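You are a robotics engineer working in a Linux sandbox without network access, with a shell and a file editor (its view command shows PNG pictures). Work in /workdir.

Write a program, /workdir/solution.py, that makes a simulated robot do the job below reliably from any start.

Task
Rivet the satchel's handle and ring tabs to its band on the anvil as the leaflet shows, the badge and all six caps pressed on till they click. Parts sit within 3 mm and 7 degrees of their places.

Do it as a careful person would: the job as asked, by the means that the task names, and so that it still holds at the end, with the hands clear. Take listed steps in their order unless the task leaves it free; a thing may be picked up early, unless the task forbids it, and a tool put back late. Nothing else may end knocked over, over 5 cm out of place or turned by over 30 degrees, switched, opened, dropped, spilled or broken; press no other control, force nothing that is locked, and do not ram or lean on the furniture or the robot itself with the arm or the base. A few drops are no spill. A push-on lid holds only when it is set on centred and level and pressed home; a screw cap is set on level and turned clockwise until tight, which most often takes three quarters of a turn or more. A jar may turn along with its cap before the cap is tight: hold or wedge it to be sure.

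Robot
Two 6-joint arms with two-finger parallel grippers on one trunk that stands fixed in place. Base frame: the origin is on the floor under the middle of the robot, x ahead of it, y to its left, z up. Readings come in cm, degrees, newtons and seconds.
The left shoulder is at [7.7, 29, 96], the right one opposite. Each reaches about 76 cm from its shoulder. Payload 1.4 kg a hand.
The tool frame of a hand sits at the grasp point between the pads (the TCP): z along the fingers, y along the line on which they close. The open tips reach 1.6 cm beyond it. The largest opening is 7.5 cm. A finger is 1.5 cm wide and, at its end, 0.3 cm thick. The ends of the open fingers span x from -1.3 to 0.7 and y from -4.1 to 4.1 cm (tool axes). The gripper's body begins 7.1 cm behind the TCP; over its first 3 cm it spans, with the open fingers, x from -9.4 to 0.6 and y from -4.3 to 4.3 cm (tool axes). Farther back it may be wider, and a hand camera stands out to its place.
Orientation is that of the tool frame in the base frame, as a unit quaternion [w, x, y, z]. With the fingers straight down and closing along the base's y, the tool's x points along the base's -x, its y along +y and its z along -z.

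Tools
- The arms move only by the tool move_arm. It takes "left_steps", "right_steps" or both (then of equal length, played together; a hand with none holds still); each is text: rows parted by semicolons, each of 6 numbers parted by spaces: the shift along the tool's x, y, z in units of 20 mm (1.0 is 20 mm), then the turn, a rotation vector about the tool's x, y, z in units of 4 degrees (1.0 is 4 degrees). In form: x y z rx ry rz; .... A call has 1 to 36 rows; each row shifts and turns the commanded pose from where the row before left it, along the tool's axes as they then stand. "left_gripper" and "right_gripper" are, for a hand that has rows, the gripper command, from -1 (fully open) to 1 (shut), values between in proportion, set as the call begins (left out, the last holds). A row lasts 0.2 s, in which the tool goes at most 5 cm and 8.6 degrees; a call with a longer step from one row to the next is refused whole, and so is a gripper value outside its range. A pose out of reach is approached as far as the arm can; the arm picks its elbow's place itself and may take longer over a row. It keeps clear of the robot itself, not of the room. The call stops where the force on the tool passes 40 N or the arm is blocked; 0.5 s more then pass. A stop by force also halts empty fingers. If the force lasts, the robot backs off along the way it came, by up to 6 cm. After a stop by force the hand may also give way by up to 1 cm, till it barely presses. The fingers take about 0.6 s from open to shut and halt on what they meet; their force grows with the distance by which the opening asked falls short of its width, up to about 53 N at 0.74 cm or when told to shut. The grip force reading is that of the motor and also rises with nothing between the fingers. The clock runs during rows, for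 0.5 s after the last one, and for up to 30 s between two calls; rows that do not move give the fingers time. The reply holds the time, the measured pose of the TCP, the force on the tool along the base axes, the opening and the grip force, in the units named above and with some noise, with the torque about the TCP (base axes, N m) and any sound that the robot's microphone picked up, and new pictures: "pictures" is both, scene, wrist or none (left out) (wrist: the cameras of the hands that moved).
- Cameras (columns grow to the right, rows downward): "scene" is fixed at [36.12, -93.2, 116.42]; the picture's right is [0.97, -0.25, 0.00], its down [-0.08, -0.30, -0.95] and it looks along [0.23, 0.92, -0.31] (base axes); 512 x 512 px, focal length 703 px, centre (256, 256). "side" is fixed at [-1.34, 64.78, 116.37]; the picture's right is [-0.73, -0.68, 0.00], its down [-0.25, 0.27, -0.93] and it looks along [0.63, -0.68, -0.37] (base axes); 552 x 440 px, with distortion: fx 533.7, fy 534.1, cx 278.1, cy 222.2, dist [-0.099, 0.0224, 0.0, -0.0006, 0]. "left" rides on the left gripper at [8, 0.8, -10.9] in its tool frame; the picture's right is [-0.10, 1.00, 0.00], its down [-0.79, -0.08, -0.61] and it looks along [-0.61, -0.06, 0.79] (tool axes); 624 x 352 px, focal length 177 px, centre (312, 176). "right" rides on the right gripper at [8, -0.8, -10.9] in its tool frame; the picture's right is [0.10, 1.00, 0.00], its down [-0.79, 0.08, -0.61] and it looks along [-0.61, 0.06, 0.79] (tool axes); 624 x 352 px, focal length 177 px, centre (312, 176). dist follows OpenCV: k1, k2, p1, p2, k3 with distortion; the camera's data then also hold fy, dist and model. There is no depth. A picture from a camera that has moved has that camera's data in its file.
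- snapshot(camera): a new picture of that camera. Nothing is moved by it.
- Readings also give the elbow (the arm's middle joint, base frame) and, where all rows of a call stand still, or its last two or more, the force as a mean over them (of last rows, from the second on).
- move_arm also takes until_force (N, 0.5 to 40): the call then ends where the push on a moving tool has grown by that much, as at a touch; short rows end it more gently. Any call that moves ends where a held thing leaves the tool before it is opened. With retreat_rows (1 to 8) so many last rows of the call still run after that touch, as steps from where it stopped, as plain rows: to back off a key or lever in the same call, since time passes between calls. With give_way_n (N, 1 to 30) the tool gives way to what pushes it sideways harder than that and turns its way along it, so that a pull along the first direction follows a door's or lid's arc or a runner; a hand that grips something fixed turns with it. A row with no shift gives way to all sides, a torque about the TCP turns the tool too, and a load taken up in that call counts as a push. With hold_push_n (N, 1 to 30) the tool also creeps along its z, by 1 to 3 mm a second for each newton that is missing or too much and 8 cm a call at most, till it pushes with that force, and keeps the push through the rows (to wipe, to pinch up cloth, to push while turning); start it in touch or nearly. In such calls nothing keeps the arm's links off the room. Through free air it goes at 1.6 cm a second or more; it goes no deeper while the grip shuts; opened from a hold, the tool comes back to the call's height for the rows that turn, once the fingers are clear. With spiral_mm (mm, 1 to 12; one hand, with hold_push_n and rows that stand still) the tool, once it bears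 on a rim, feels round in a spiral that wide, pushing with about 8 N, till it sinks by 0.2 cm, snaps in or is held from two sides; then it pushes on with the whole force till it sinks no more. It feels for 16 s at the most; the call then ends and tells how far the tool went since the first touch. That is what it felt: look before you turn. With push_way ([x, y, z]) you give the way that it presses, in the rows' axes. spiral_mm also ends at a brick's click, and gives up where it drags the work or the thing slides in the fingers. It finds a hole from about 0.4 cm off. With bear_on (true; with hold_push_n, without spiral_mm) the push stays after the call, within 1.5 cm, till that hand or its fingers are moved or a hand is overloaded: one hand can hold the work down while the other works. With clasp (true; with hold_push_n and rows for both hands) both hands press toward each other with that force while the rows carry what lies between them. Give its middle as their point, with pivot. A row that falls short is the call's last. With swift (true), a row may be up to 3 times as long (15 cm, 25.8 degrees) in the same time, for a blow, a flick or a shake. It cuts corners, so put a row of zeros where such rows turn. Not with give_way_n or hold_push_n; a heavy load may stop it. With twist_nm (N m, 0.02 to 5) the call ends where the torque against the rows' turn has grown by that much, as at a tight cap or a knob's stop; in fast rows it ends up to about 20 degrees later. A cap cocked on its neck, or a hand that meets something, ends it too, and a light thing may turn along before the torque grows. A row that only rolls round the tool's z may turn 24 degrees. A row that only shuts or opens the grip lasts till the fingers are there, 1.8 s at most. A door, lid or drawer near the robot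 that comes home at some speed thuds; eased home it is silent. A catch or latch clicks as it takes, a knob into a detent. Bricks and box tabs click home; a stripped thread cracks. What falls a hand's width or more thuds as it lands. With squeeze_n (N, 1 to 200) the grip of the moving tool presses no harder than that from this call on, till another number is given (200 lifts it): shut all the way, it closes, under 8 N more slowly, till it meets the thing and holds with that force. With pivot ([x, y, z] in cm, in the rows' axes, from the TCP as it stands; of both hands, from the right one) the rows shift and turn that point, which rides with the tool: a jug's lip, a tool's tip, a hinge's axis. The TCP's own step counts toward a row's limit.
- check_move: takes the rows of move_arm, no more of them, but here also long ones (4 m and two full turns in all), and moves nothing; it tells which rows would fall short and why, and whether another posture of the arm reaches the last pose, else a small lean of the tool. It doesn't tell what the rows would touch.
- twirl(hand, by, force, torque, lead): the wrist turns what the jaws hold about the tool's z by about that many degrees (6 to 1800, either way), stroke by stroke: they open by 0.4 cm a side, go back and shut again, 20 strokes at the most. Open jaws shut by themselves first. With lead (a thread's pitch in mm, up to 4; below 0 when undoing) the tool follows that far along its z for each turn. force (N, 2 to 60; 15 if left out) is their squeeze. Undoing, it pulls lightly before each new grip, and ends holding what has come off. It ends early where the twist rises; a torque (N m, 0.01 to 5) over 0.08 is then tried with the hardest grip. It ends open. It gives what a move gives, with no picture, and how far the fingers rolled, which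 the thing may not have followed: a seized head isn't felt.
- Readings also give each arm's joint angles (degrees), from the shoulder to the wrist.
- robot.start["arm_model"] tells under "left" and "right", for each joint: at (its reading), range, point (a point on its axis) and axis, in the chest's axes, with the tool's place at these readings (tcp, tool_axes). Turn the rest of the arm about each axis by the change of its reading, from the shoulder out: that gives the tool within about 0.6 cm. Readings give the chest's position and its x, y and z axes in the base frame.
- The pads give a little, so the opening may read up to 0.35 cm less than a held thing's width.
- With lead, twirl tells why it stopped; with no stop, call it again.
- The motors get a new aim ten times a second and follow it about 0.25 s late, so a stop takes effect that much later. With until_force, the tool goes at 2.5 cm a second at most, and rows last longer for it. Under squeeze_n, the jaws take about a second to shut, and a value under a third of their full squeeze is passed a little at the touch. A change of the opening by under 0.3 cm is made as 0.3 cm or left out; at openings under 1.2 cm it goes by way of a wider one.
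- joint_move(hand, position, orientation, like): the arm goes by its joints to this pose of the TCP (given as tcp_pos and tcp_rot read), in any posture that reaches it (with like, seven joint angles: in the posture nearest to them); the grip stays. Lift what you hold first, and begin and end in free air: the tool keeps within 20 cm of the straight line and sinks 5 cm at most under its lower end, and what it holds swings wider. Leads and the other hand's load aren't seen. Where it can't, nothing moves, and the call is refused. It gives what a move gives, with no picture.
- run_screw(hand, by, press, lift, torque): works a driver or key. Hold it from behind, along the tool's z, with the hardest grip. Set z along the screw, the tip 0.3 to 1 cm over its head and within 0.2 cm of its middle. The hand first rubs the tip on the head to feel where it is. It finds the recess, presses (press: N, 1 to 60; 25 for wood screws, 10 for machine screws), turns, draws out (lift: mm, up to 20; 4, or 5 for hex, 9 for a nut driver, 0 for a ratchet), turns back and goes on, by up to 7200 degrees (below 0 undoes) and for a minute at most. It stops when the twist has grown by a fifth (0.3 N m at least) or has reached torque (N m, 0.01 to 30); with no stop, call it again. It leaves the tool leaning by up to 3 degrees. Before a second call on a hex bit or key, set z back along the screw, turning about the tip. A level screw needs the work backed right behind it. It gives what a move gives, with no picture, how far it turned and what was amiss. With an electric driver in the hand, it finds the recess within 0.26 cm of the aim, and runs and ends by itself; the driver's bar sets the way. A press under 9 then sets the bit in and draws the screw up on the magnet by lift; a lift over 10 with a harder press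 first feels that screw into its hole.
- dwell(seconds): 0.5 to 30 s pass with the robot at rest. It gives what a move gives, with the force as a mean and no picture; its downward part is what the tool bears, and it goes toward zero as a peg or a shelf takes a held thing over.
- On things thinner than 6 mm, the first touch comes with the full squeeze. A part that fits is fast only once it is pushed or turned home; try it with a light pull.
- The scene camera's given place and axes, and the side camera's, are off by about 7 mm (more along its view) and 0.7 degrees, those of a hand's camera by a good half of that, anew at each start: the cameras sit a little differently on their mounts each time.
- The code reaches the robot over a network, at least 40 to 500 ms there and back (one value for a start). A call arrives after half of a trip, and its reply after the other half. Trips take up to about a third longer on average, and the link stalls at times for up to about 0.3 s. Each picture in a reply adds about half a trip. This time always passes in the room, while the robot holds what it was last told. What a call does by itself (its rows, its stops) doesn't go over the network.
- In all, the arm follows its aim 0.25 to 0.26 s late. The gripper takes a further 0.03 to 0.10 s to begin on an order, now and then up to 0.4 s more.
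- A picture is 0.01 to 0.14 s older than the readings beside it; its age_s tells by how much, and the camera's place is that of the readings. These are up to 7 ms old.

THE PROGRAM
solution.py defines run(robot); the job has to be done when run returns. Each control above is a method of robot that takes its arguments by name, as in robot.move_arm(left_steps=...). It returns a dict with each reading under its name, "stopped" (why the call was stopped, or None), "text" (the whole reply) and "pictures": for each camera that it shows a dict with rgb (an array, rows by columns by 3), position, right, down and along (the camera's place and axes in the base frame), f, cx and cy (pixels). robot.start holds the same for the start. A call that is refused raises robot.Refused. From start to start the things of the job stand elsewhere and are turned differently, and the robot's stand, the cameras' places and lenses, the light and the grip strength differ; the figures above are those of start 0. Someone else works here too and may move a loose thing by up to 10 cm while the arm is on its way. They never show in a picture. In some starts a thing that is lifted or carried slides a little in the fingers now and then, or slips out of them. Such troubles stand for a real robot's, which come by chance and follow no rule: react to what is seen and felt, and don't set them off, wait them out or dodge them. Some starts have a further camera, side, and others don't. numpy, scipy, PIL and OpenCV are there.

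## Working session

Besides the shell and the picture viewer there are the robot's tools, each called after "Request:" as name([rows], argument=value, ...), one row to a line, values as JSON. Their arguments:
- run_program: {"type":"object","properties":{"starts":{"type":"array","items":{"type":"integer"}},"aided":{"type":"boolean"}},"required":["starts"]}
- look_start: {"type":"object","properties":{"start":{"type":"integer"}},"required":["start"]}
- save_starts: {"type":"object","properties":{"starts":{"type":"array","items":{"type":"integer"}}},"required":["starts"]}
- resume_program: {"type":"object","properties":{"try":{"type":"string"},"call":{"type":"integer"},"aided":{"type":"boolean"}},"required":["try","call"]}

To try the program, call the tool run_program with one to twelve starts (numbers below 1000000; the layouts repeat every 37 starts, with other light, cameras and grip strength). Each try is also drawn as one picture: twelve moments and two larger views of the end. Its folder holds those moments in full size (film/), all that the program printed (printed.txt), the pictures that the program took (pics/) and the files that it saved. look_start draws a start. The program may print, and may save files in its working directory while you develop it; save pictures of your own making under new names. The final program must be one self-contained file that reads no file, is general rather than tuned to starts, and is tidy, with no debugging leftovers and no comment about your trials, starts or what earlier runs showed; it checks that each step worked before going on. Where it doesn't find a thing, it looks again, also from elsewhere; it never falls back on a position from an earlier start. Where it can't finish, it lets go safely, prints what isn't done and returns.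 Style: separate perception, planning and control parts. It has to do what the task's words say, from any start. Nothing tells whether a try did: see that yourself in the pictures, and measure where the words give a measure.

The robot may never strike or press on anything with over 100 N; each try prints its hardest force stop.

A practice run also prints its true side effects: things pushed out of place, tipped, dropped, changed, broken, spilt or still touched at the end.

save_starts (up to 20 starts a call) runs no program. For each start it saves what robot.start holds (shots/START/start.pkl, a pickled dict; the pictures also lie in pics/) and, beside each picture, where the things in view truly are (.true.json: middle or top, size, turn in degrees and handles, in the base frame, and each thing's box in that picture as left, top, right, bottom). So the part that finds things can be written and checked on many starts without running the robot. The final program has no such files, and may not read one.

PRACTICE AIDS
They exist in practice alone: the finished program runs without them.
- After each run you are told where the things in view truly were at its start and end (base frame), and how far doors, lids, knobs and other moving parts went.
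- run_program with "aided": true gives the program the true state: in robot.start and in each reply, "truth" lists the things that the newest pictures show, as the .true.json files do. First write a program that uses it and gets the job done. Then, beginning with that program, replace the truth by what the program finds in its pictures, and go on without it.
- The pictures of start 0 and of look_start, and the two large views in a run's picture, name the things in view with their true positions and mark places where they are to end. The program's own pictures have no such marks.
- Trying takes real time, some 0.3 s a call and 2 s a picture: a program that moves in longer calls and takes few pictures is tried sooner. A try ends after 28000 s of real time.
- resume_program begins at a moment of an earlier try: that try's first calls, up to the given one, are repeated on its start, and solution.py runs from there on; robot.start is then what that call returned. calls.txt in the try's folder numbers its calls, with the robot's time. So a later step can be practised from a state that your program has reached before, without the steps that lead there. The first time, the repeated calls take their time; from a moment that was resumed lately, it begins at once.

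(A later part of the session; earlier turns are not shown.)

```bash
cd /workdir && for s in 39 48; do echo "=== $s"; awk '/^PLAN badge/{f=1} f' runs/046_start$s/dev.txt | grep -v "in hand \[[01]\.[0-9]*\]\|cand\|^rivets\|belies\|refused" | cut -c1-170 | head -120; done
```

```text
=== 39
PLAN badge at 0.0 cm from  badge [30.9  8.6 75.4]->[46.4  8.8 77.2] left cost 2.4 tilt 5->5 az -121->-90 at [-0.3  0.   0.1]
 seen [-0.02  0.01 -0.    0.   -0.    0.33] [0.96] None
 at grasp err [ 0.08 -0.05  0.05 -0.23 -0.36 -0.17] [ 0.45 -0.33  0.41]
 shut w 1.68 of 1.76 []
  in hand [-0.    0.01  0.   -0.02  0.   -0.18] w 1.68 None
   dab [-0.08  0.05 -0.21] seen [-0.05  0.09 -0.18 -0.09  0.27  0.18] h 77.25 [-1.1  0.3  3. ]
   levelled [0.01 0.12 0.16] None
   dab [ 0.16  0.07 -0.02] seen [ 0.16  0.07  0.    0.36 -0.19  0.21] h 77.43 [ 0.2 -0.4  4.4]
   dab [-0.01  0.01 -0.  ] seen [-0.   -0.02  0.01 -0.31 -0.08  0.07] h 77.44 [ 0.9 -0.7  4.8]
   dab [ 0.02 -0.09 -0.06] seen [ 0.04 -0.06 -0.04  0.36 -0.19  0.14] h 77.38 [ 0.4 -0.4  4.1]
   dab [-0.04 -0.05 -0.06] seen [-0.01 -0.01 -0.04 -0.24  0.02  0.08] h 77.36 [-1.   0.5  3.3]
   dab [-0.03  0.05 -0.01] seen [-0.05  0.04 -0.03 -0.36  0.08  0.04] h 77.40 [ 0.7 -0.4  4.6]
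   dab [ 0.02 -0.05 -0.02] seen [-0.03 -0.07 -0.03 -0.37  0.05  0.04] h 77.41 [ 0.8 -0.6  4.5]
   dab [-0.04 -0.07 -0.05] seen [-0.01 -0.08 -0.04 -0.45 -0.05 -0.05] h 77.38 [ 0.8 -0.8  5.3]
   dab [0.06 0.01 0.01] seen [ 0.09  0.01  0.   -0.85 -0.1  -0.16] h 77.44 [ 1.  -0.8  3.7]
   dab [-0.3   0.09 -0.05] seen [-0.28  0.11  0.01  0.11  0.22  0.13] h 77.45 [-0.3  0.5  3.7]
   levelled [0.   0.01 0.02] None
   dab [-0.05 -0.14 -0.05] seen [-0.06 -0.1  -0.02  0.79  0.03  0.1 ] h 77.42 [ 1.  -0.5  3.2]
   dab [ 0.01 -0.15 -0.  ] seen [ 0.   -0.1  -0.01  0.21 -0.11  0.07] h 77.45 [ 0.3 -0.2  3.4]
   dab [-0.03 -0.01 -0.03] seen [ 0.   -0.   -0.01 -0.01 -0.18  0.03] h 77.42 [ 0.7 -0.7  3.8]
   dab [-0.04 -0.05 -0.02] seen [-0.03 -0.07 -0.02 -0.01  0.04 -0.06] h 77.43 [ 1.2 -0.9  3. ]
   dab [0.06 0.04 0.03] seen [ 0.03  0.06 -0.    0.11  0.19 -0.05] h 77.48 [ 0.7 -0.1  2. ]
   dab [-0.04 -0.03  0.01] seen [-0.03 -0.07  0.03 -0.14 -0.09  0.  ] h 77.47 [ 0.5 -0.8  3.2]
   dab [ 0.02 -0.05 -0.02] seen [ 0.03 -0.04 -0.02 -0.49  0.05 -0.1 ] h 77.43 [ 0.1 -0.5  3.6]
   dab [ 0.11  0.1  -0.04] seen [ 0.08  0.08 -0.02 -0.24  0.07 -0.03] h 77.41 [ 1.2 -0.8  3.3]
   dab [-0.08 -0.08 -0.04] seen [-0.05 -0.09  0.02 -0.22 -0.19  0.14] h 77.48 [ 1.2 -0.6  3.7]
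   levelled [0.   0.01 0.01] None
   dab [-0.08 -0.19 -0.03] seen [-0.09 -0.17  0.01  0.42 -0.33 -0.18] h 77.46 [ 0.6 -0.6  2.8]
   dab [ 0.01 -0.11 -0.01] seen [ 0.05 -0.08  0.02 -0.2  -0.36 -0.07] h 77.46 [ 0.8 -0.5  3.6]
   dab [ 0.03 -0.05  0.02] seen [ 0.07 -0.03  0.03 -0.25 -0.31 -0.02] h 77.47 [-0.6  0.3  2.2]
   dab [ 0.   -0.03  0.01] seen [-0.02 -0.07  0.02 -0.24 -0.19 -0.16] h 77.46 [-0.1 -0.6  2.8]
   dab [ 0.12  0.09 -0.01] seen [ 0.1   0.05 -0.   -0.28 -0.33  0.07] h 77.43 [ 0.5 -0.5  4.4]
   dab [-0.1  -0.07  0.02] seen [-0.09 -0.08  0.03 -0.3  -0.26  0.04] h 77.46 [-0.9  0.1  2.4]
   dab [-0.02 -0.    0.02] seen [ 0.01 -0.    0.03 -0.16 -0.23  0.06] h 77.46 [ 0.7 -0.9  3.4]
   dab [0.08 0.15 0.05] seen [ 0.07  0.12  0.04  0.06 -0.37  0.13] h 77.48 [ 0.8 -0.5  2.8]
   dab [-0.12 -0.07 -0.07] seen [-0.09 -0.08  0.03 -0.19  0.32 -0.04] h 77.44 [-0.  -0.1  1.9]
   levelled [0.   0.01 0.02] None
   dab [-0.06 -0.12  0.  ] seen [-0.08 -0.12  0.04  0.54  0.13  0.12] h 77.48 [ 0.9 -0.7  3.6]
   dab [ 0.04 -0.04  0.01] seen [ 0.09 -0.    0.04  0.01 -0.19  0.13] h 77.46 [-0.1  0.3  3.2]
   dab [0.15 0.   0.05] seen [ 0.15 -0.05  0.06 -0.41 -0.34  0.06] h 77.48 [-0.9  0.4  2. ]
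   dab [ 0.03 -0.11  0.03] seen [ 0.03 -0.17  0.05 -0.27 -0.13 -0.15] h 77.46 [-0.4  0.1  2.4]
   dab [0.12 0.1  0.07] seen [ 0.09  0.12  0.05 -0.41  0.02  0.15] h 77.49 [ 1.  -0.5  3.5]
   dab [-0.1  -0.07  0.03] seen [-0.07 -0.08  0.05 -0.36 -0.05 -0.17] h 77.46 [ 0.6 -0.2  2.9]
   dab [0.06 0.06 0.06] seen [ 0.05  0.07  0.07 -0.26  0.08  0.01] h 77.48 [-0.6  0.2  2.6]
   dab [0.01 0.11 0.06] seen [-0.01  0.11  0.04 -0.29  0.03  0.08] h 77.47 [ 0.9 -0.1  3.4]
TROUBLE the badge does not go into its place call 583
PLAN badge at 0.0 cm from  badge [30.9  8.6 75.4]->[46.4  8.8 77.2] left cost 2.4 tilt 5->5 az -120->-90 at [-0.3  0.   0.1]
 seen [-0.08 -0.11  0.    0.   -0.   -0.29] [1.0] None
 at grasp err [-0.07 -0.04 -0.03  0.09  0.01 -0.02] [0.2  0.38 0.62]
 shut w 1.71 of 1.76 []
  in hand [ 0.   -0.17  0.    0.01  0.    0.07] w 1.71 None
   dab [-0.01  0.19 -0.19] seen [ 0.02  0.18 -0.14 -0.2   0.1   0.31] h 77.28 [ 0.2 -0.   2.9]
   levelled [0.01 0.1  0.13] None
   dab [0.21 0.06 0.12] seen [ 0.2   0.05  0.13 -0.05 -0.2   0.29] h 77.58 [ 1.2 -1.1  3.9]
   dab [0.07 0.   0.12] seen [ 0.09  0.02  0.14 -0.16 -0.23 -0.11] h 77.57 [-0.4 -0.   3.6]
   dab [0.08 0.02 0.11] seen [ 0.08  0.03  0.13 -0.16 -0.27 -0.04] h 77.55 [ 0.8 -0.5  4.3]
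   dab [-0.03 -0.08  0.12] seen [-0.   -0.08  0.13 -0.21 -0.32 -0.04] h 77.55 [-0.3  0.1  3.1]
   dab [ 0.1  -0.01  0.11] seen [ 0.13 -0.02  0.13 -0.28 -0.36 -0.01] h 77.54 [-1.1  0.4  2.8]
   dab [ 0.01 -0.01  0.14] seen [ 0.03  0.03  0.13 -0.14 -0.33  0.04] h 77.56 [-0.5  0.1  3.4]
   dab [ 0.03 -0.11  0.15] seen [ 0.02 -0.14  0.14 -0.3  -0.31 -0.01] h 77.57 [0.3 0.4 3.3]
   dab [0.04 0.03 0.12] seen [ 0.06  0.03  0.14 -0.38 -0.33  0.08] h 77.54 [-0.2  0.2  4.3]
   dab [ 0.   -0.12  0.05] seen [ 0.05 -0.15  0.14 -0.29 -0.34 -0.07] h 77.55 [-0.2 -0.1  3.6]
   levelled [-0.01 -0.06 -0.07] None
   dab [-0.   -0.16  0.02] seen [ 0.03 -0.12  0.05  0.25 -0.41 -0.11] h 77.48 [-0.7  0.3  2.9]
   dab [-0.05 -0.03  0.04] seen [-0.    0.01  0.06 -0.4  -0.53 -0.15] h 77.47 [-1.1  0.5  3.1]
   dab [0.01 0.06 0.02] seen [ 0.05  0.04  0.05 -0.36 -0.39 -0.06] h 77.45 [ 0.2 -0.1  4.2]
   dab [-0.06 -0.06  0.05] seen [-0.08 -0.05  0.04 -0.32 -0.23 -0.08] h 77.46 [ 0.4 -0.3  4.2]
   dab [0.06 0.11 0.06] seen [ 0.08  0.13  0.05 -0.35 -0.28  0.01] h 77.47 [-0.7  0.4  3.4]
   dab [-0.   -0.03  0.05] seen [ 0.03 -0.04  0.05 -0.3  -0.38  0.08] h 77.47 [-0.  -0.4  3.2]
   dab [ 0.04 -0.06  0.03] seen [ 0.04 -0.07  0.05 -0.   -0.39 -0.05] h 77.45 [-0.  -0.1  3.2]
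   dab [0.02 0.1  0.06] seen [ 0.02  0.11  0.06 -0.23 -0.36 -0.03] h 77.47 [-0.5  0.2  2.9]
   dab [-0.12 -0.09 -0.  ] seen [-0.09 -0.11  0.07 -0.24  0.34 -0.17] h 77.50 [-1.5  0.8  3. ]
   levelled [-0.   -0.02 -0.03] None
   dab [-0.1  -0.2  -0.02] seen [-0.11 -0.2   0.02  0.06  0.24  0.01] h 77.45 [-0.5 -0.3  2.6]
   dab [ 0.08 -0.08 -0.  ] seen [ 0.1  -0.1   0.02 -0.24 -0.28  0.03] h 77.45 [ 0.7 -0.7  3.3]
   dab [ 0.03 -0.11  0.01] seen [ 0.03 -0.13  0.03 -0.48  0.04 -0.07] h 77.45 [-1.3  0.6  2.9]
   dab [-0.04 -0.05 -0.02] seen [-0.04 -0.07  0.02 -0.65 -0.2  -0.17] h 77.41 [-0.1 -0.   3.2]
   dab [0.1  0.23 0.07] seen [ 0.09  0.23  0.03 -0.37  0.    0.42] h 77.48 [ 0.6 -0.2  3.3]
   dab [ 0.01  0.01 -0.02] seen [ 0.04 -0.04  0.02 -0.38 -0.07  0.16] h 77.41 [ 0.  -0.4  3.4]
   dab [0.05 0.05 0.05] seen [ 0.02  0.03  0.02 -0.23 -0.    0.2 ] h 77.45 [ 0.4 -0.3  4.3]
   dab [0.08 0.19 0.03] seen [ 0.07  0.17  0.02 -0.3  -0.01  0.2 ] h 77.45 [0.1 0.1 4. ]
   dab [-0.09 -0.06 -0.02] seen [-0.07 -0.08  0.06 -0.31  0.   -0.11] h 77.44 [-0.9  0.6  2.8]
   levelled [-0.   -0.01 -0.01] None
   dab [ 0.03 -0.2  -0.05] seen [ 0.05 -0.28  0.01 -0.38 -0.39 -0.33] h 77.39 [ 0.7 -0.6  5.4]
   dab [0.11 0.05 0.03] seen [ 0.12  0.02  0.04 -0.29 -0.47 -0.24] h 77.43 [-0.4 -0.4  3. ]
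   dab [-0.06 -0.01  0.02] seen [-0.06 -0.03  0.02 -0.02 -0.21 -0.02] h 77.41 [ 0.1 -0.4  3.4]
   dab [ 0.04 -0.21  0.02] seen [ 0.06 -0.25  0.03 -0.59 -0.55 -0.18] h 77.41 [-1.   0.2  3.6]
   dab [0.1  0.09 0.05] seen [ 0.1   0.09  0.04 -0.36 -0.36  0.14] h 77.44 [-0.1  0.3  3.2]
   dab [-0.06 -0.12  0.03] seen [-0.05 -0.14  0.04 -0.3  -0.31 -0.1 ] h 77.42 [-1.   0.4  3.1]
   dab [-0.01  0.09  0.05] seen [ 0.    0.09  0.04 -0.39 -0.3   0.17] h 77.43 [ 1.4 -0.8  4.5]
   dab [0.11 0.09 0.05] seen [ 0.12  0.08  0.04 -0.28 -0.37  0.09] h 77.44 [-0.4  0.4  3.4]
TROUBLE the badge does not go into its place call 658
PLAN badge at 0.0 cm from  badge [30.7  8.5 75.4]->[46.4  8.8 77.2] left cost 2.4 tilt 5->5 az -120->-90 at [-0.3  0.   0.1]
 seen [ 0.01 -0.1  -0.    0.   -0.   -0.44] [0.93] None
 at grasp err [-0.   -0.02 -0.06  0.23 -0.1  -0.21] [ 0.41 -0.49 -0.38]
 shut w 1.68 of 1.76 []
  in hand [-0.02 -0.06  0.   -0.01  0.   -0.04] w 1.68 None
   dab [ 0.    0.19 -0.15] seen [-0.    0.15 -0.1  -0.07  0.22  0.29] h 77.36 [0.3 0.1 4. ]
   levelled [0.01 0.07 0.1 ] None
   dab [ 0.17  0.09 -0.01] seen [ 0.21  0.14  0.02  0.61 -0.2   0.27] h 77.48 [ 0.9 -0.6  4.8]
   dab [0.   0.03 0.  ] seen [ 0.03 -0.    0.01 -0.32 -0.17  0.12] h 77.48 [-0.5  0.4  3.8]
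   dab [ 0.06  0.01 -0.01] seen [ 0.06 -0.02 -0.   -0.25  0.    0.15] h 77.46 [-0.9  0.4  3.4]
   dab [ 0.01 -0.03 -0.04] seen [-0.02 -0.1  -0.01  0.31 -0.08  0.22] h 77.43 [ 1.2 -1.5  5.9]
   dab [-0.03 -0.05 -0.01] seen [-0.01 -0.04 -0.02 -0.41 -0.08 -0.3 ] h 77.45 [-0.2  0.   3.6]
   dab [-0.04  0.06 -0.  ] seen [-0.07  0.03 -0.01  0.12  0.14 -0.05] h 77.46 [ 0.  -0.1  3.5]
   dab [-0.   -0.15 -0.01] seen [ 0.01 -0.13 -0.01 -0.01 -0.2  -0.1 ] h 77.45 [-0.8 -0.1  3. ]
   dab [ 0.02 -0.05 -0.01] seen [ 0.02 -0.02 -0.01 -0.26  0.14 -0.07] h 77.45 [ 0.3 -0.6  4. ]
   dab [-0.08 -0.03 -0.1 ] seen [-0.07 -0.03 -0.02 -0.11  0.24  0.31] h 77.47 [-0.5 -0.9  3.8]
   levelled [0.   0.04 0.05] None
   dab [ 0.02 -0.03 -0.01] seen [ 0.06  0.01  0.1   0.61 -0.1   0.03] h 77.51 [-1.5  0.5  3.4]
   dab [-0.03 -0.08  0.02] seen [-0.01 -0.11  0.05  0.06 -0.22 -0.27] h 77.49 [-0.7  0.4  4. ]
   dab [-0.03  0.01  0.03] seen [-0.01  0.03  0.07  0.1  -0.1  -0.03] h 77.49 [-1.   0.9  4. ]
   dab [ 0.04 -0.18  0.08] seen [ 0.06 -0.19  0.07 -0.08 -0.24  0.07] h 77.52 [-0.4 -0.6  4.7]
   dab [0.   0.16 0.05] seen [0.02 0.14 0.06 0.48 0.04 0.17] h 77.50 [-0.6  0.   5.2]
   dab [-0.18 -0.13 -0.07] seen [-0.24 -0.17  0.02  0.07  0.47  0.14] h 77.37 [-0.2 -0.4  3.6]
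  DABS badge left 14
 RESULT badge at 0.0 cm from  q 0.43 [ 0.21 -0.18 -0.31  3.55 -4.29  5.91] None call 715
TROUBLE a badge is not where it should be call 715
ANVIL [46.37  8.85 74.  ] 89.6 call 800 cpu 212 mem ['197040', '178228']
STOCK handle(58.8,9.0,74.0) ring tab(29.4,2.0,74.0) ring tab(44.0,45.1,74.0) cap(38.2,15.5,74.0) cap(48.3,-14.3,75.2) cap(27.5,-19.0,74.1) cap(52.2,15.7,74.0) cap(62.2,-1
=== 48
PLAN badge at 0.0 cm from  badge [40.4 -0.8 75.4]->[46.8  4.6 77.2] left cost 2.6 tilt 15->15 az -95->-90 at [-0.3  0.   0.3]
 seen [ 0.05  0.   -0.    0.    0.   -0.5 ] [1.0] None
 at grasp err [ 0.07  0.11 -0.02  0.28  0.    0.16] [-0.9   1.22  0.09]
 shut w 1.68 of 1.76 []
  in hand [ 0.   -0.07 -0.    0.07  0.    0.26] w 1.68 None
   dab [-0.14 -0.   -0.18] seen [-0.11 -0.02 -0.12 -0.04  0.24  0.29] h 77.24 [-0.3  0.1  2.4]
   levelled [0.01 0.12 0.11] None
   dab [ 0.17 -0.04 -0.04] seen [ 0.18 -0.03  0.    0.25 -0.33  0.17] h 77.36 [-1.2  0.4  2.3]
   dab [ 0.07 -0.11  0.02] seen [ 0.08 -0.14  0.01 -0.54 -0.5   0.04] h 77.40 [ 0.9 -0.4  3.2]
   dab [ 0.04 -0.02 -0.02] seen [ 0.05  0.01 -0.   -0.1  -0.18 -0.06] h 77.37 [ 1.1 -0.5  3.1]
   dab [-0.05 -0.06  0.02] seen [-0.05 -0.07  0.01 -0.42 -0.35 -0.11] h 77.40 [-1.2  0.2  2.3]
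   dab [ 0.    0.07 -0.02] seen [ 0.01  0.03  0.   -0.35 -0.21 -0.04] h 77.37 [-0.2 -0.1  3.4]
   dab [ 0.03 -0.03 -0.01] seen [ 0.06 -0.01  0.   -0.32 -0.29  0.  ] h 77.37 [ 0.7 -0.2  3.1]
   dab [-0.   -0.11  0.02] seen [ 0.01 -0.13  0.01 -0.24 -0.37 -0.11] h 77.39 [ 1.2 -0.9  3.3]
   dab [0.02 0.07 0.01] seen [ 0.05  0.07  0.01 -0.26 -0.41 -0.13] h 77.38 [-0.3  0.   1.8]
   dab [-0.21  0.12 -0.03] seen [-0.17  0.07  0.02 -0.12  0.15 -0.01] h 77.39 [-1.2  0.4  2.2]
   levelled [0. 0. 0.] None
   dab [ 0.01 -0.14 -0.03] seen [ 0.06 -0.13  0.01  0.35 -0.1   0.02] h 77.36 [-0.9  0.5  2.2]
   dab [ 0.01 -0.03 -0.  ] seen [ 0.02 -0.02  0.01 -0.08  0.06 -0.07] h 77.37 [0.4 0.  2.6]
   dab [0.07 0.01 0.04] seen [ 0.09  0.04  0.02  0.03 -0.02  0.07] h 77.41 [ 0.2 -0.   2.8]
   dab [0.08 0.01 0.01] seen [ 0.07 -0.03  0.01 -0.36 -0.19 -0.14] h 77.39 [ 0.1 -0.2  2.1]
   dab [ 0.12  0.12 -0.01] seen [ 0.08  0.08  0.01 -0.14 -0.14  0.12] h 77.37 [-0.3  0.3  3. ]
   dab [ 0.03 -0.07 -0.02] seen [ 0.06 -0.06  0.02 -0.05 -0.09  0.07] h 77.35 [ 0.4 -0.3  3.3]
   dab [ 0.07 -0.07  0.02] seen [ 0.09 -0.09  0.02 -0.3  -0.3  -0.01] h 77.37 [ 1.3 -0.7  3.3]
   dab [0.1  0.13 0.03] seen [ 0.1   0.11  0.02 -0.19 -0.32  0.37] h 77.38 [ 1.1 -0.6  3.4]
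   dab [-0.18  0.19 -0.07] seen [-0.2   0.14  0.02  0.48  0.24  0.14] h 77.38 [0.  0.2 2.5]
   levelled [0.   0.02 0.02] None
   dab [ 0.01 -0.15 -0.01] seen [ 0.04 -0.14  0.04  0.61 -0.05 -0.14] h 77.39 [-1.3  0.4  2.8]
   dab [-0.01 -0.1   0.03] seen [ 0.04 -0.04  0.04 -0.08 -0.09 -0.21] h 77.41 [ 0.4 -0.4  3.4]
   dab [0.02 0.04 0.02] seen [ 0.01  0.02  0.04  0.08 -0.01  0.12] h 77.40 [-0.4  0.6  1.4]
   dab [ 0.03 -0.11  0.03] seen [ 0.02 -0.14  0.04 -0.04 -0.05 -0.1 ] h 77.39 [-0.2  0.1  2.5]
   dab [0.22 0.3  0.13] seen [ 0.37  0.34  0.22  0.26 -0.96  0.08] h 77.49 [0.3 0.1 1.7]
   dab [ 0.   -0.01  0.08] seen [-0.06 -0.01  0.04  0.11  0.03  0.06] h 77.40 [ 1.2 -0.6  3.1]
   dab [-0.01  0.03  0.07] seen [-0.03  0.02  0.04  0.01  0.04  0.2 ] h 77.41 [0.4 0.1 2.7]
   dab [0.04 0.05 0.06] seen [-0.01 -0.    0.05 -0.17  0.03  0.12] h 77.41 [ 0.8 -0.2  3.3]
   dab [-0.12  0.03 -0.02] seen [-0.11 -0.01  0.05  0.38  0.37  0.02] h 77.40 [-1.2  0.5  2.7]
   levelled [-0.   -0.01 -0.01] None
   dab [-0.04 -0.17 -0.01] seen [-0.04 -0.17  0.02  0.52 -0.02 -0.11] h 77.37 [-0.1  0.1  3.2]
   dab [ 0.1  -0.02  0.03] seen [ 0.13  0.01  0.03  0.14 -0.04  0.03] h 77.39 [-0.5  0.2  2.5]
   dab [-0.04 -0.02  0.02] seen [-0.01  0.01  0.02  0.18 -0.03  0.07] h 77.38 [ 0.8 -0.5  4.3]
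   dab [-0.03 -0.06  0.02] seen [-0.04 -0.07  0.03 -0.   -0.07 -0.21] h 77.38 [ 1.  -0.4  3.5]
   dab [0.08 0.23 0.02] seen [ 0.07  0.2   0.03  0.09 -0.1   0.35] h 77.37 [ 0.6 -0.1  3.9]
   dab [-0.05 -0.1   0.03] seen [-0.05 -0.1   0.03 -0.18  0.01 -0.31] h 77.38 [-0.   0.   3.8]
   dab [0.19 0.04 0.  ] seen [ 0.18 -0.02  0.03 -0.23 -0.21  0.09] h 77.35 [-1.   0.4  2.7]
   dab [0.11 0.09 0.04] seen [ 0.07  0.08  0.03  0.25 -0.07  0.21] h 77.38 [ 1.1 -0.5  5. ]
TROUBLE the badge does not go into its place call 452
PLAN badge at 0.0 cm from  badge [40.3 -0.8 75.4]->[46.8  4.6 77.2] left cost 2.6 tilt 15->15 az -96->-90 at [-0.3  0.   0.3]
 seen [ 0.04 -0.04 -0.    0.   -0.    0.4 ] [1.0] None
 at grasp err [-0.02 -0.09 -0.08  0.06  0.07 -0.16] [ 0.66 -0.35  0.08]
 shut w 1.68 of 1.76 []
  in hand [ 0.   -0.05 -0.    0.06  0.    0.22] w 1.68 None
   dab [-0.04 -0.04 -0.16] seen [-0.04 -0.07 -0.09  0.18  0.28 -0.08] h 77.27 [-0.8  0.3  3.3]
   levelled [0.01 0.1  0.09] None
   dab [-0.01 -0.09 -0.03] seen [ 0.01 -0.03 -0.01  0.38  0.35  0.13] h 77.36 [ 0.7 -0.3  3.3]
   dab [ 0.07 -0.06  0.02] seen [ 0.07 -0.08  0.06 -0.15 -0.28  0.11] h 77.41 [-0.2 -0.5  3.8]
   dab [ 0.03 -0.07  0.02] seen [ 0.06 -0.06  0.05  0.04 -0.19  0.03] h 77.38 [-0.3  0.2  3.9]
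   dab [-0.01 -0.08  0.01] seen [ 0.01 -0.08  0.04 -0.2  -0.21 -0.09] h 77.35 [ 0.3 -0.3  4.6]
   dab [-0.02  0.06  0.05] seen [ 0.    0.06  0.06 -0.84 -0.13  0.05] h 77.38 [-0.2  0.3  4.2]
   dab [0.11 0.06 0.04] seen [ 0.1   0.04  0.05 -0.36 -0.09  0.09] h 77.37 [ 0.7 -0.2  4.2]
   dab [0.01 0.05 0.04] seen [ 0.01  0.04  0.05  0.14 -0.02  0.19] h 77.36 [-0.7  0.6  3.2]
   dab [0.13 0.08 0.08] seen [ 0.1   0.05  0.05 -0.67 -0.08  0.18] h 77.40 [-0.3  0.1  3.9]
   dab [-0.49  0.2  -0.04] seen [-0.47  0.2   0.05  0.46  0.38  0.1 ] h 77.35 [-0.6  0.1  3.5]
   levelled [-0. -0. -0.] None
   dab [-0.29 -0.04  0.01] seen [-0.29 -0.02  0.04  1.18  0.49  0.04] h 77.36 [ 0.4 -0.2  3.6]
   dab [-0.18 -0.13  0.05] seen [-0.16 -0.07  0.01  0.27  0.39 -0.05] h 77.39 [ 0.3 -0.   4.4]
   dab [-0.05  0.02 -0.  ] seen [-0.05  0.01 -0.    0.39  0.54 -0.01] h 77.36 [ 0.8 -0.4  5.7]
   dab [-0.05 -0.12 -0.02] seen [-0.08 -0.16  0.01  0.3   0.46 -0.1 ] h 77.34 [-0.5  0.1  3.1]
   dab [0.01 0.01 0.02] seen [-0.04 -0.02  0.01  0.12  0.48 -0.01] h 77.37 [ 1.3 -0.7  4.1]
   dab [-0.12 -0.07  0.02] seen [-0.16 -0.07  0.01  0.43  0.69 -0.08] h 77.37 [ 1.  -0.7  3.9]
   dab [-0.   -0.05  0.01] seen [ 0.01 -0.01  0.01  0.27  0.49  0.03] h 77.37 [ 1.1 -0.7  4.2]
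   dab [0.06 0.04 0.02] seen [0.09 0.06 0.01 0.2  0.44 0.  ] h 77.38 [-1.7  0.5  2.6]
   dab [-0.15  0.09  0.07] seen [-0.18 -0.01  0.12 -0.17  0.38  0.23] h 77.49 [ 0.8 -0.3  4.9]
   levelled [-0.   -0.08 -0.06] None
   dab [-0.17 -0.13 -0.05] seen [-0.21 -0.19 -0.01  0.76  0.54 -0.12] h 77.34 [0.1 0.2 4.7]
   dab [-0.14  0.    0.01] seen [-0.19 -0.05  0.03  0.37  0.79  0.04] h 77.37 [0.4 0.4 5. ]
   dab [-0.11 -0.03 -0.01] seen [-0.13 -0.05 -0.01  0.16  0.71  0.08] h 77.35 [-1.1  0.6  4.1]
   dab [-0.1  -0.06 -0.11] seen [-0.15 -0.1  -0.07 -0.02  0.93 -0.08] h 77.25 [ 0.7 -0.5  3.9]
  DABS badge left 20
 RESULT badge at 0.0 cm from  q 0.36 [ -0.33  -0.06   0.67  -5.37  22.83 -12.47] None call 522
TROUBLE a badge is not where it should be call 522
ANVIL [46.79  4.55 74.  ] 90.4 call 612 cpu 177 mem ['197904', '178160']
STOCK handle(57.3,0.8,74.0) ring tab(64.3,-5.4,74.0) ring tab(69.0,8.7,74.0) cap(31.2,-24.7,74.0) cap(32.4,-11.3,74.0) cap(34.0,3.5,74.0) cap(53.7,-22.4,74.0) cap(31.1,-2
ANVIL [46.79  4.55 74.  ] 90.4 call 702 cpu 218 mem ['197904', '175844']
STOCK handle(57.3,0.8,74.0) ring tab(64.3,-5.4,74.0) ring tab(69.0,8.7,74.0) cap(31.2,-24.7,74.0) cap(32.4,-11.3,74.0) cap(34.0,3.5,74.0) cap(53.7,-22.4,74.0) cap(31.1,-2
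ANVIL [46.79  4.55 74.  ] 90.4 call 792 cpu 259 mem ['197904', '174308']
STOCK handle(57.3,0.8,74.0) ring tab(64.3,-5.4,74.0) ring tab(69.0,8.7,74.0) cap(31.2,-24.6,74.0) cap(32.4,-11.3,74.0) cap(34.0,3.5,74.0) cap(53.7,-22.4,74.0) cap(31.1,-2
ANVIL [46.79  4.55 74.  ] 90.4 call 799 cpu 262 mem ['197904', '159272']
STOCK handle(57.3,0.8,74.0) ring tab(64.3,-5.4,74.0) ring tab(69.0,8.7,74.0) cap(31.2,-24.6,74.0) cap(32.4,-11.3,74.0) cap(34.0,3.5,74.0) cap(53.7,-22.4,74.0) cap(31.1,-2
PLAN badge at 0.0 cm from  badge [24.5 -4.3 74. ]->[46.8  4.6 77.2] left cost 7.5 tilt 15->15 az -87->-90 at [-0.3  0.   0.3]
 seen [  0.31  -0.96   0.     0.    -0.   -21.31] [0.12, 0.23, 0.35, 0.24] None
TROUBLE a badge is not where it should be call 802
ANVIL [46.79  4.55 74.  ] 90.4 call 894 cpu 303 mem ['197904', '173720']
STOCK handle(57.3,0.8,74.0) ring tab(64.3,-5.4,74.0) ring tab(69.0,8.7,74.0) cap(31.2,-24.6,74.0) cap(32.4,-11.3,74.0) cap(34.0,3.5,74.0) cap(53.7,-22.4,74.0) cap(31.1,-2
ANVIL [46.79  4.55 74.  ] 90.4 call 901 cpu 306 mem ['197904', '159328']
STOCK handle(57.3,0.8,74.0) ring tab(64.3,-5.4,74.0) ring tab(69.0,8.7,74.0) cap(31.2,-24.6,74.0) cap(32.4,-11.3,74.0) cap(34.0,3.5,74.0) cap(53.7,-22.4,74.0) cap(31.1,-2
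PLAN badge at 0.0 cm from  badge [26.3 -2.6 74. ]->[46.8  4.6 77.2] left cost 3.9 tilt 25->25 az -101->-90 at [-0.3  0.   0.4]
 seen [-1.25 -1.08  0.   -0.   -0.   -1.4 ] [0.0, 0.29, 0.3, 0.14] None
TROUBLE a badge is not where it should be call 904
ANVIL [46.79  4.55 74.  ] 90.4 call 948 cpu 325 mem ['197904', '162272']
STOCK handle(57.3,0.8,74.0) ring tab(64.3,-5.4,74.0) ring tab(69.0,8.7,74.0) cap(31.2,-24.6,74.0) cap(32.4,-11.3,74.0) cap(34.0,3.5,74.0) cap(53.7,-22.4,74.0) cap(31.1,-2
PLAN badge at 0.0 cm from  badge [53.3 -1.4 74. ]->[46.8  4.6 77.2] right cost 3.3 tilt 30->30 az 16->90 at [0.3 0.  0.4]
 seen [ 0.04 -0.06 -0.   -0.    0.   -0.64] [0.95] None
 at grasp err [-0.11 -0.01 -0.08  0.17  0.16 -0.21] [-1.42 -0.63  0.46]
 shut w 1.69 of 1.76 []
  in hand [-0.06  0.11  0.03 -0.24 -0.   -0.37] w 1.69 None
   dab [-0.1   0.09 -0.13] seen [-0.02  0.11 -0.12  0.01 -0.1   0.42] h 77.39 [1.3 0.3 4.2]
   levelled [ 0.01 -0.13  0.07] None
   dab [ 0.07  0.04 -0.01] seen [ 0.04  0.02  0.06 -0.66 -0.13 -0.28] h 77.52 [ 0.7 -0.2  4.7]
   dab [-0.04  0.12  0.01] seen [-0.07  0.17  0.07 -0.2  -0.12  0.17] h 77.51 [0.5 0.6 4.7]
   dab [-0.1   0.21  0.03] seen [-0.12  0.22  0.06  0.26  0.    0.14] h 77.50 [0.5 0.4 3.9]
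   dab [-0.12  0.14  0.04] seen [-0.1   0.13  0.05 -0.07  0.03  0.19] h 77.50 [-0.6 -0.1  3.7]
   dab [-0.03  0.07  0.04] seen [-0.05  0.09  0.04  0.59 -0.22  0.1 ] h 77.49 [0.1 0.2 4.7]
   dab [-0.14  0.1   0.03] seen [-0.15  0.13  0.03  0.49  0.04  0.23] h 77.47 [-0.9 -0.4  3.5]
   dab [0.01 0.07 0.03] seen [ 0.11  0.01  0.03  0.24 -0.04  0.14] h 77.47 [-1.4 -1.   2.7]
   dab [-0.03  0.07  0.05] seen [ 0.01  0.06  0.04  0.23 -0.05 -0.09] h 77.49 [0.8 0.6 4.6]
   dab [-0.19 -0.31 -0.07] seen [-0.17 -0.26  0.04 -0.51  0.2  -0.25] h 77.46 [-0.8 -0.6  4.1]
   levelled [ 0.   -0.02  0.01] None
   dab [ 0.02 -0.2  -0.02] seen [ 0.06 -0.23  0.04 -0.93  0.11 -0.35] h 77.46 [ 0.  -0.9  5.8]
   dab [ 0.15 -0.17  0.04] seen [ 0.14 -0.18  0.06 -0.77  0.15 -0.2 ] h 77.49 [0.4 0.2 5.1]
   dab [0.04 0.   0.05] seen [ 0.03 -0.01  0.05 -0.74  0.11  0.03] h 77.49 [-0.9 -0.8  4.2]
```

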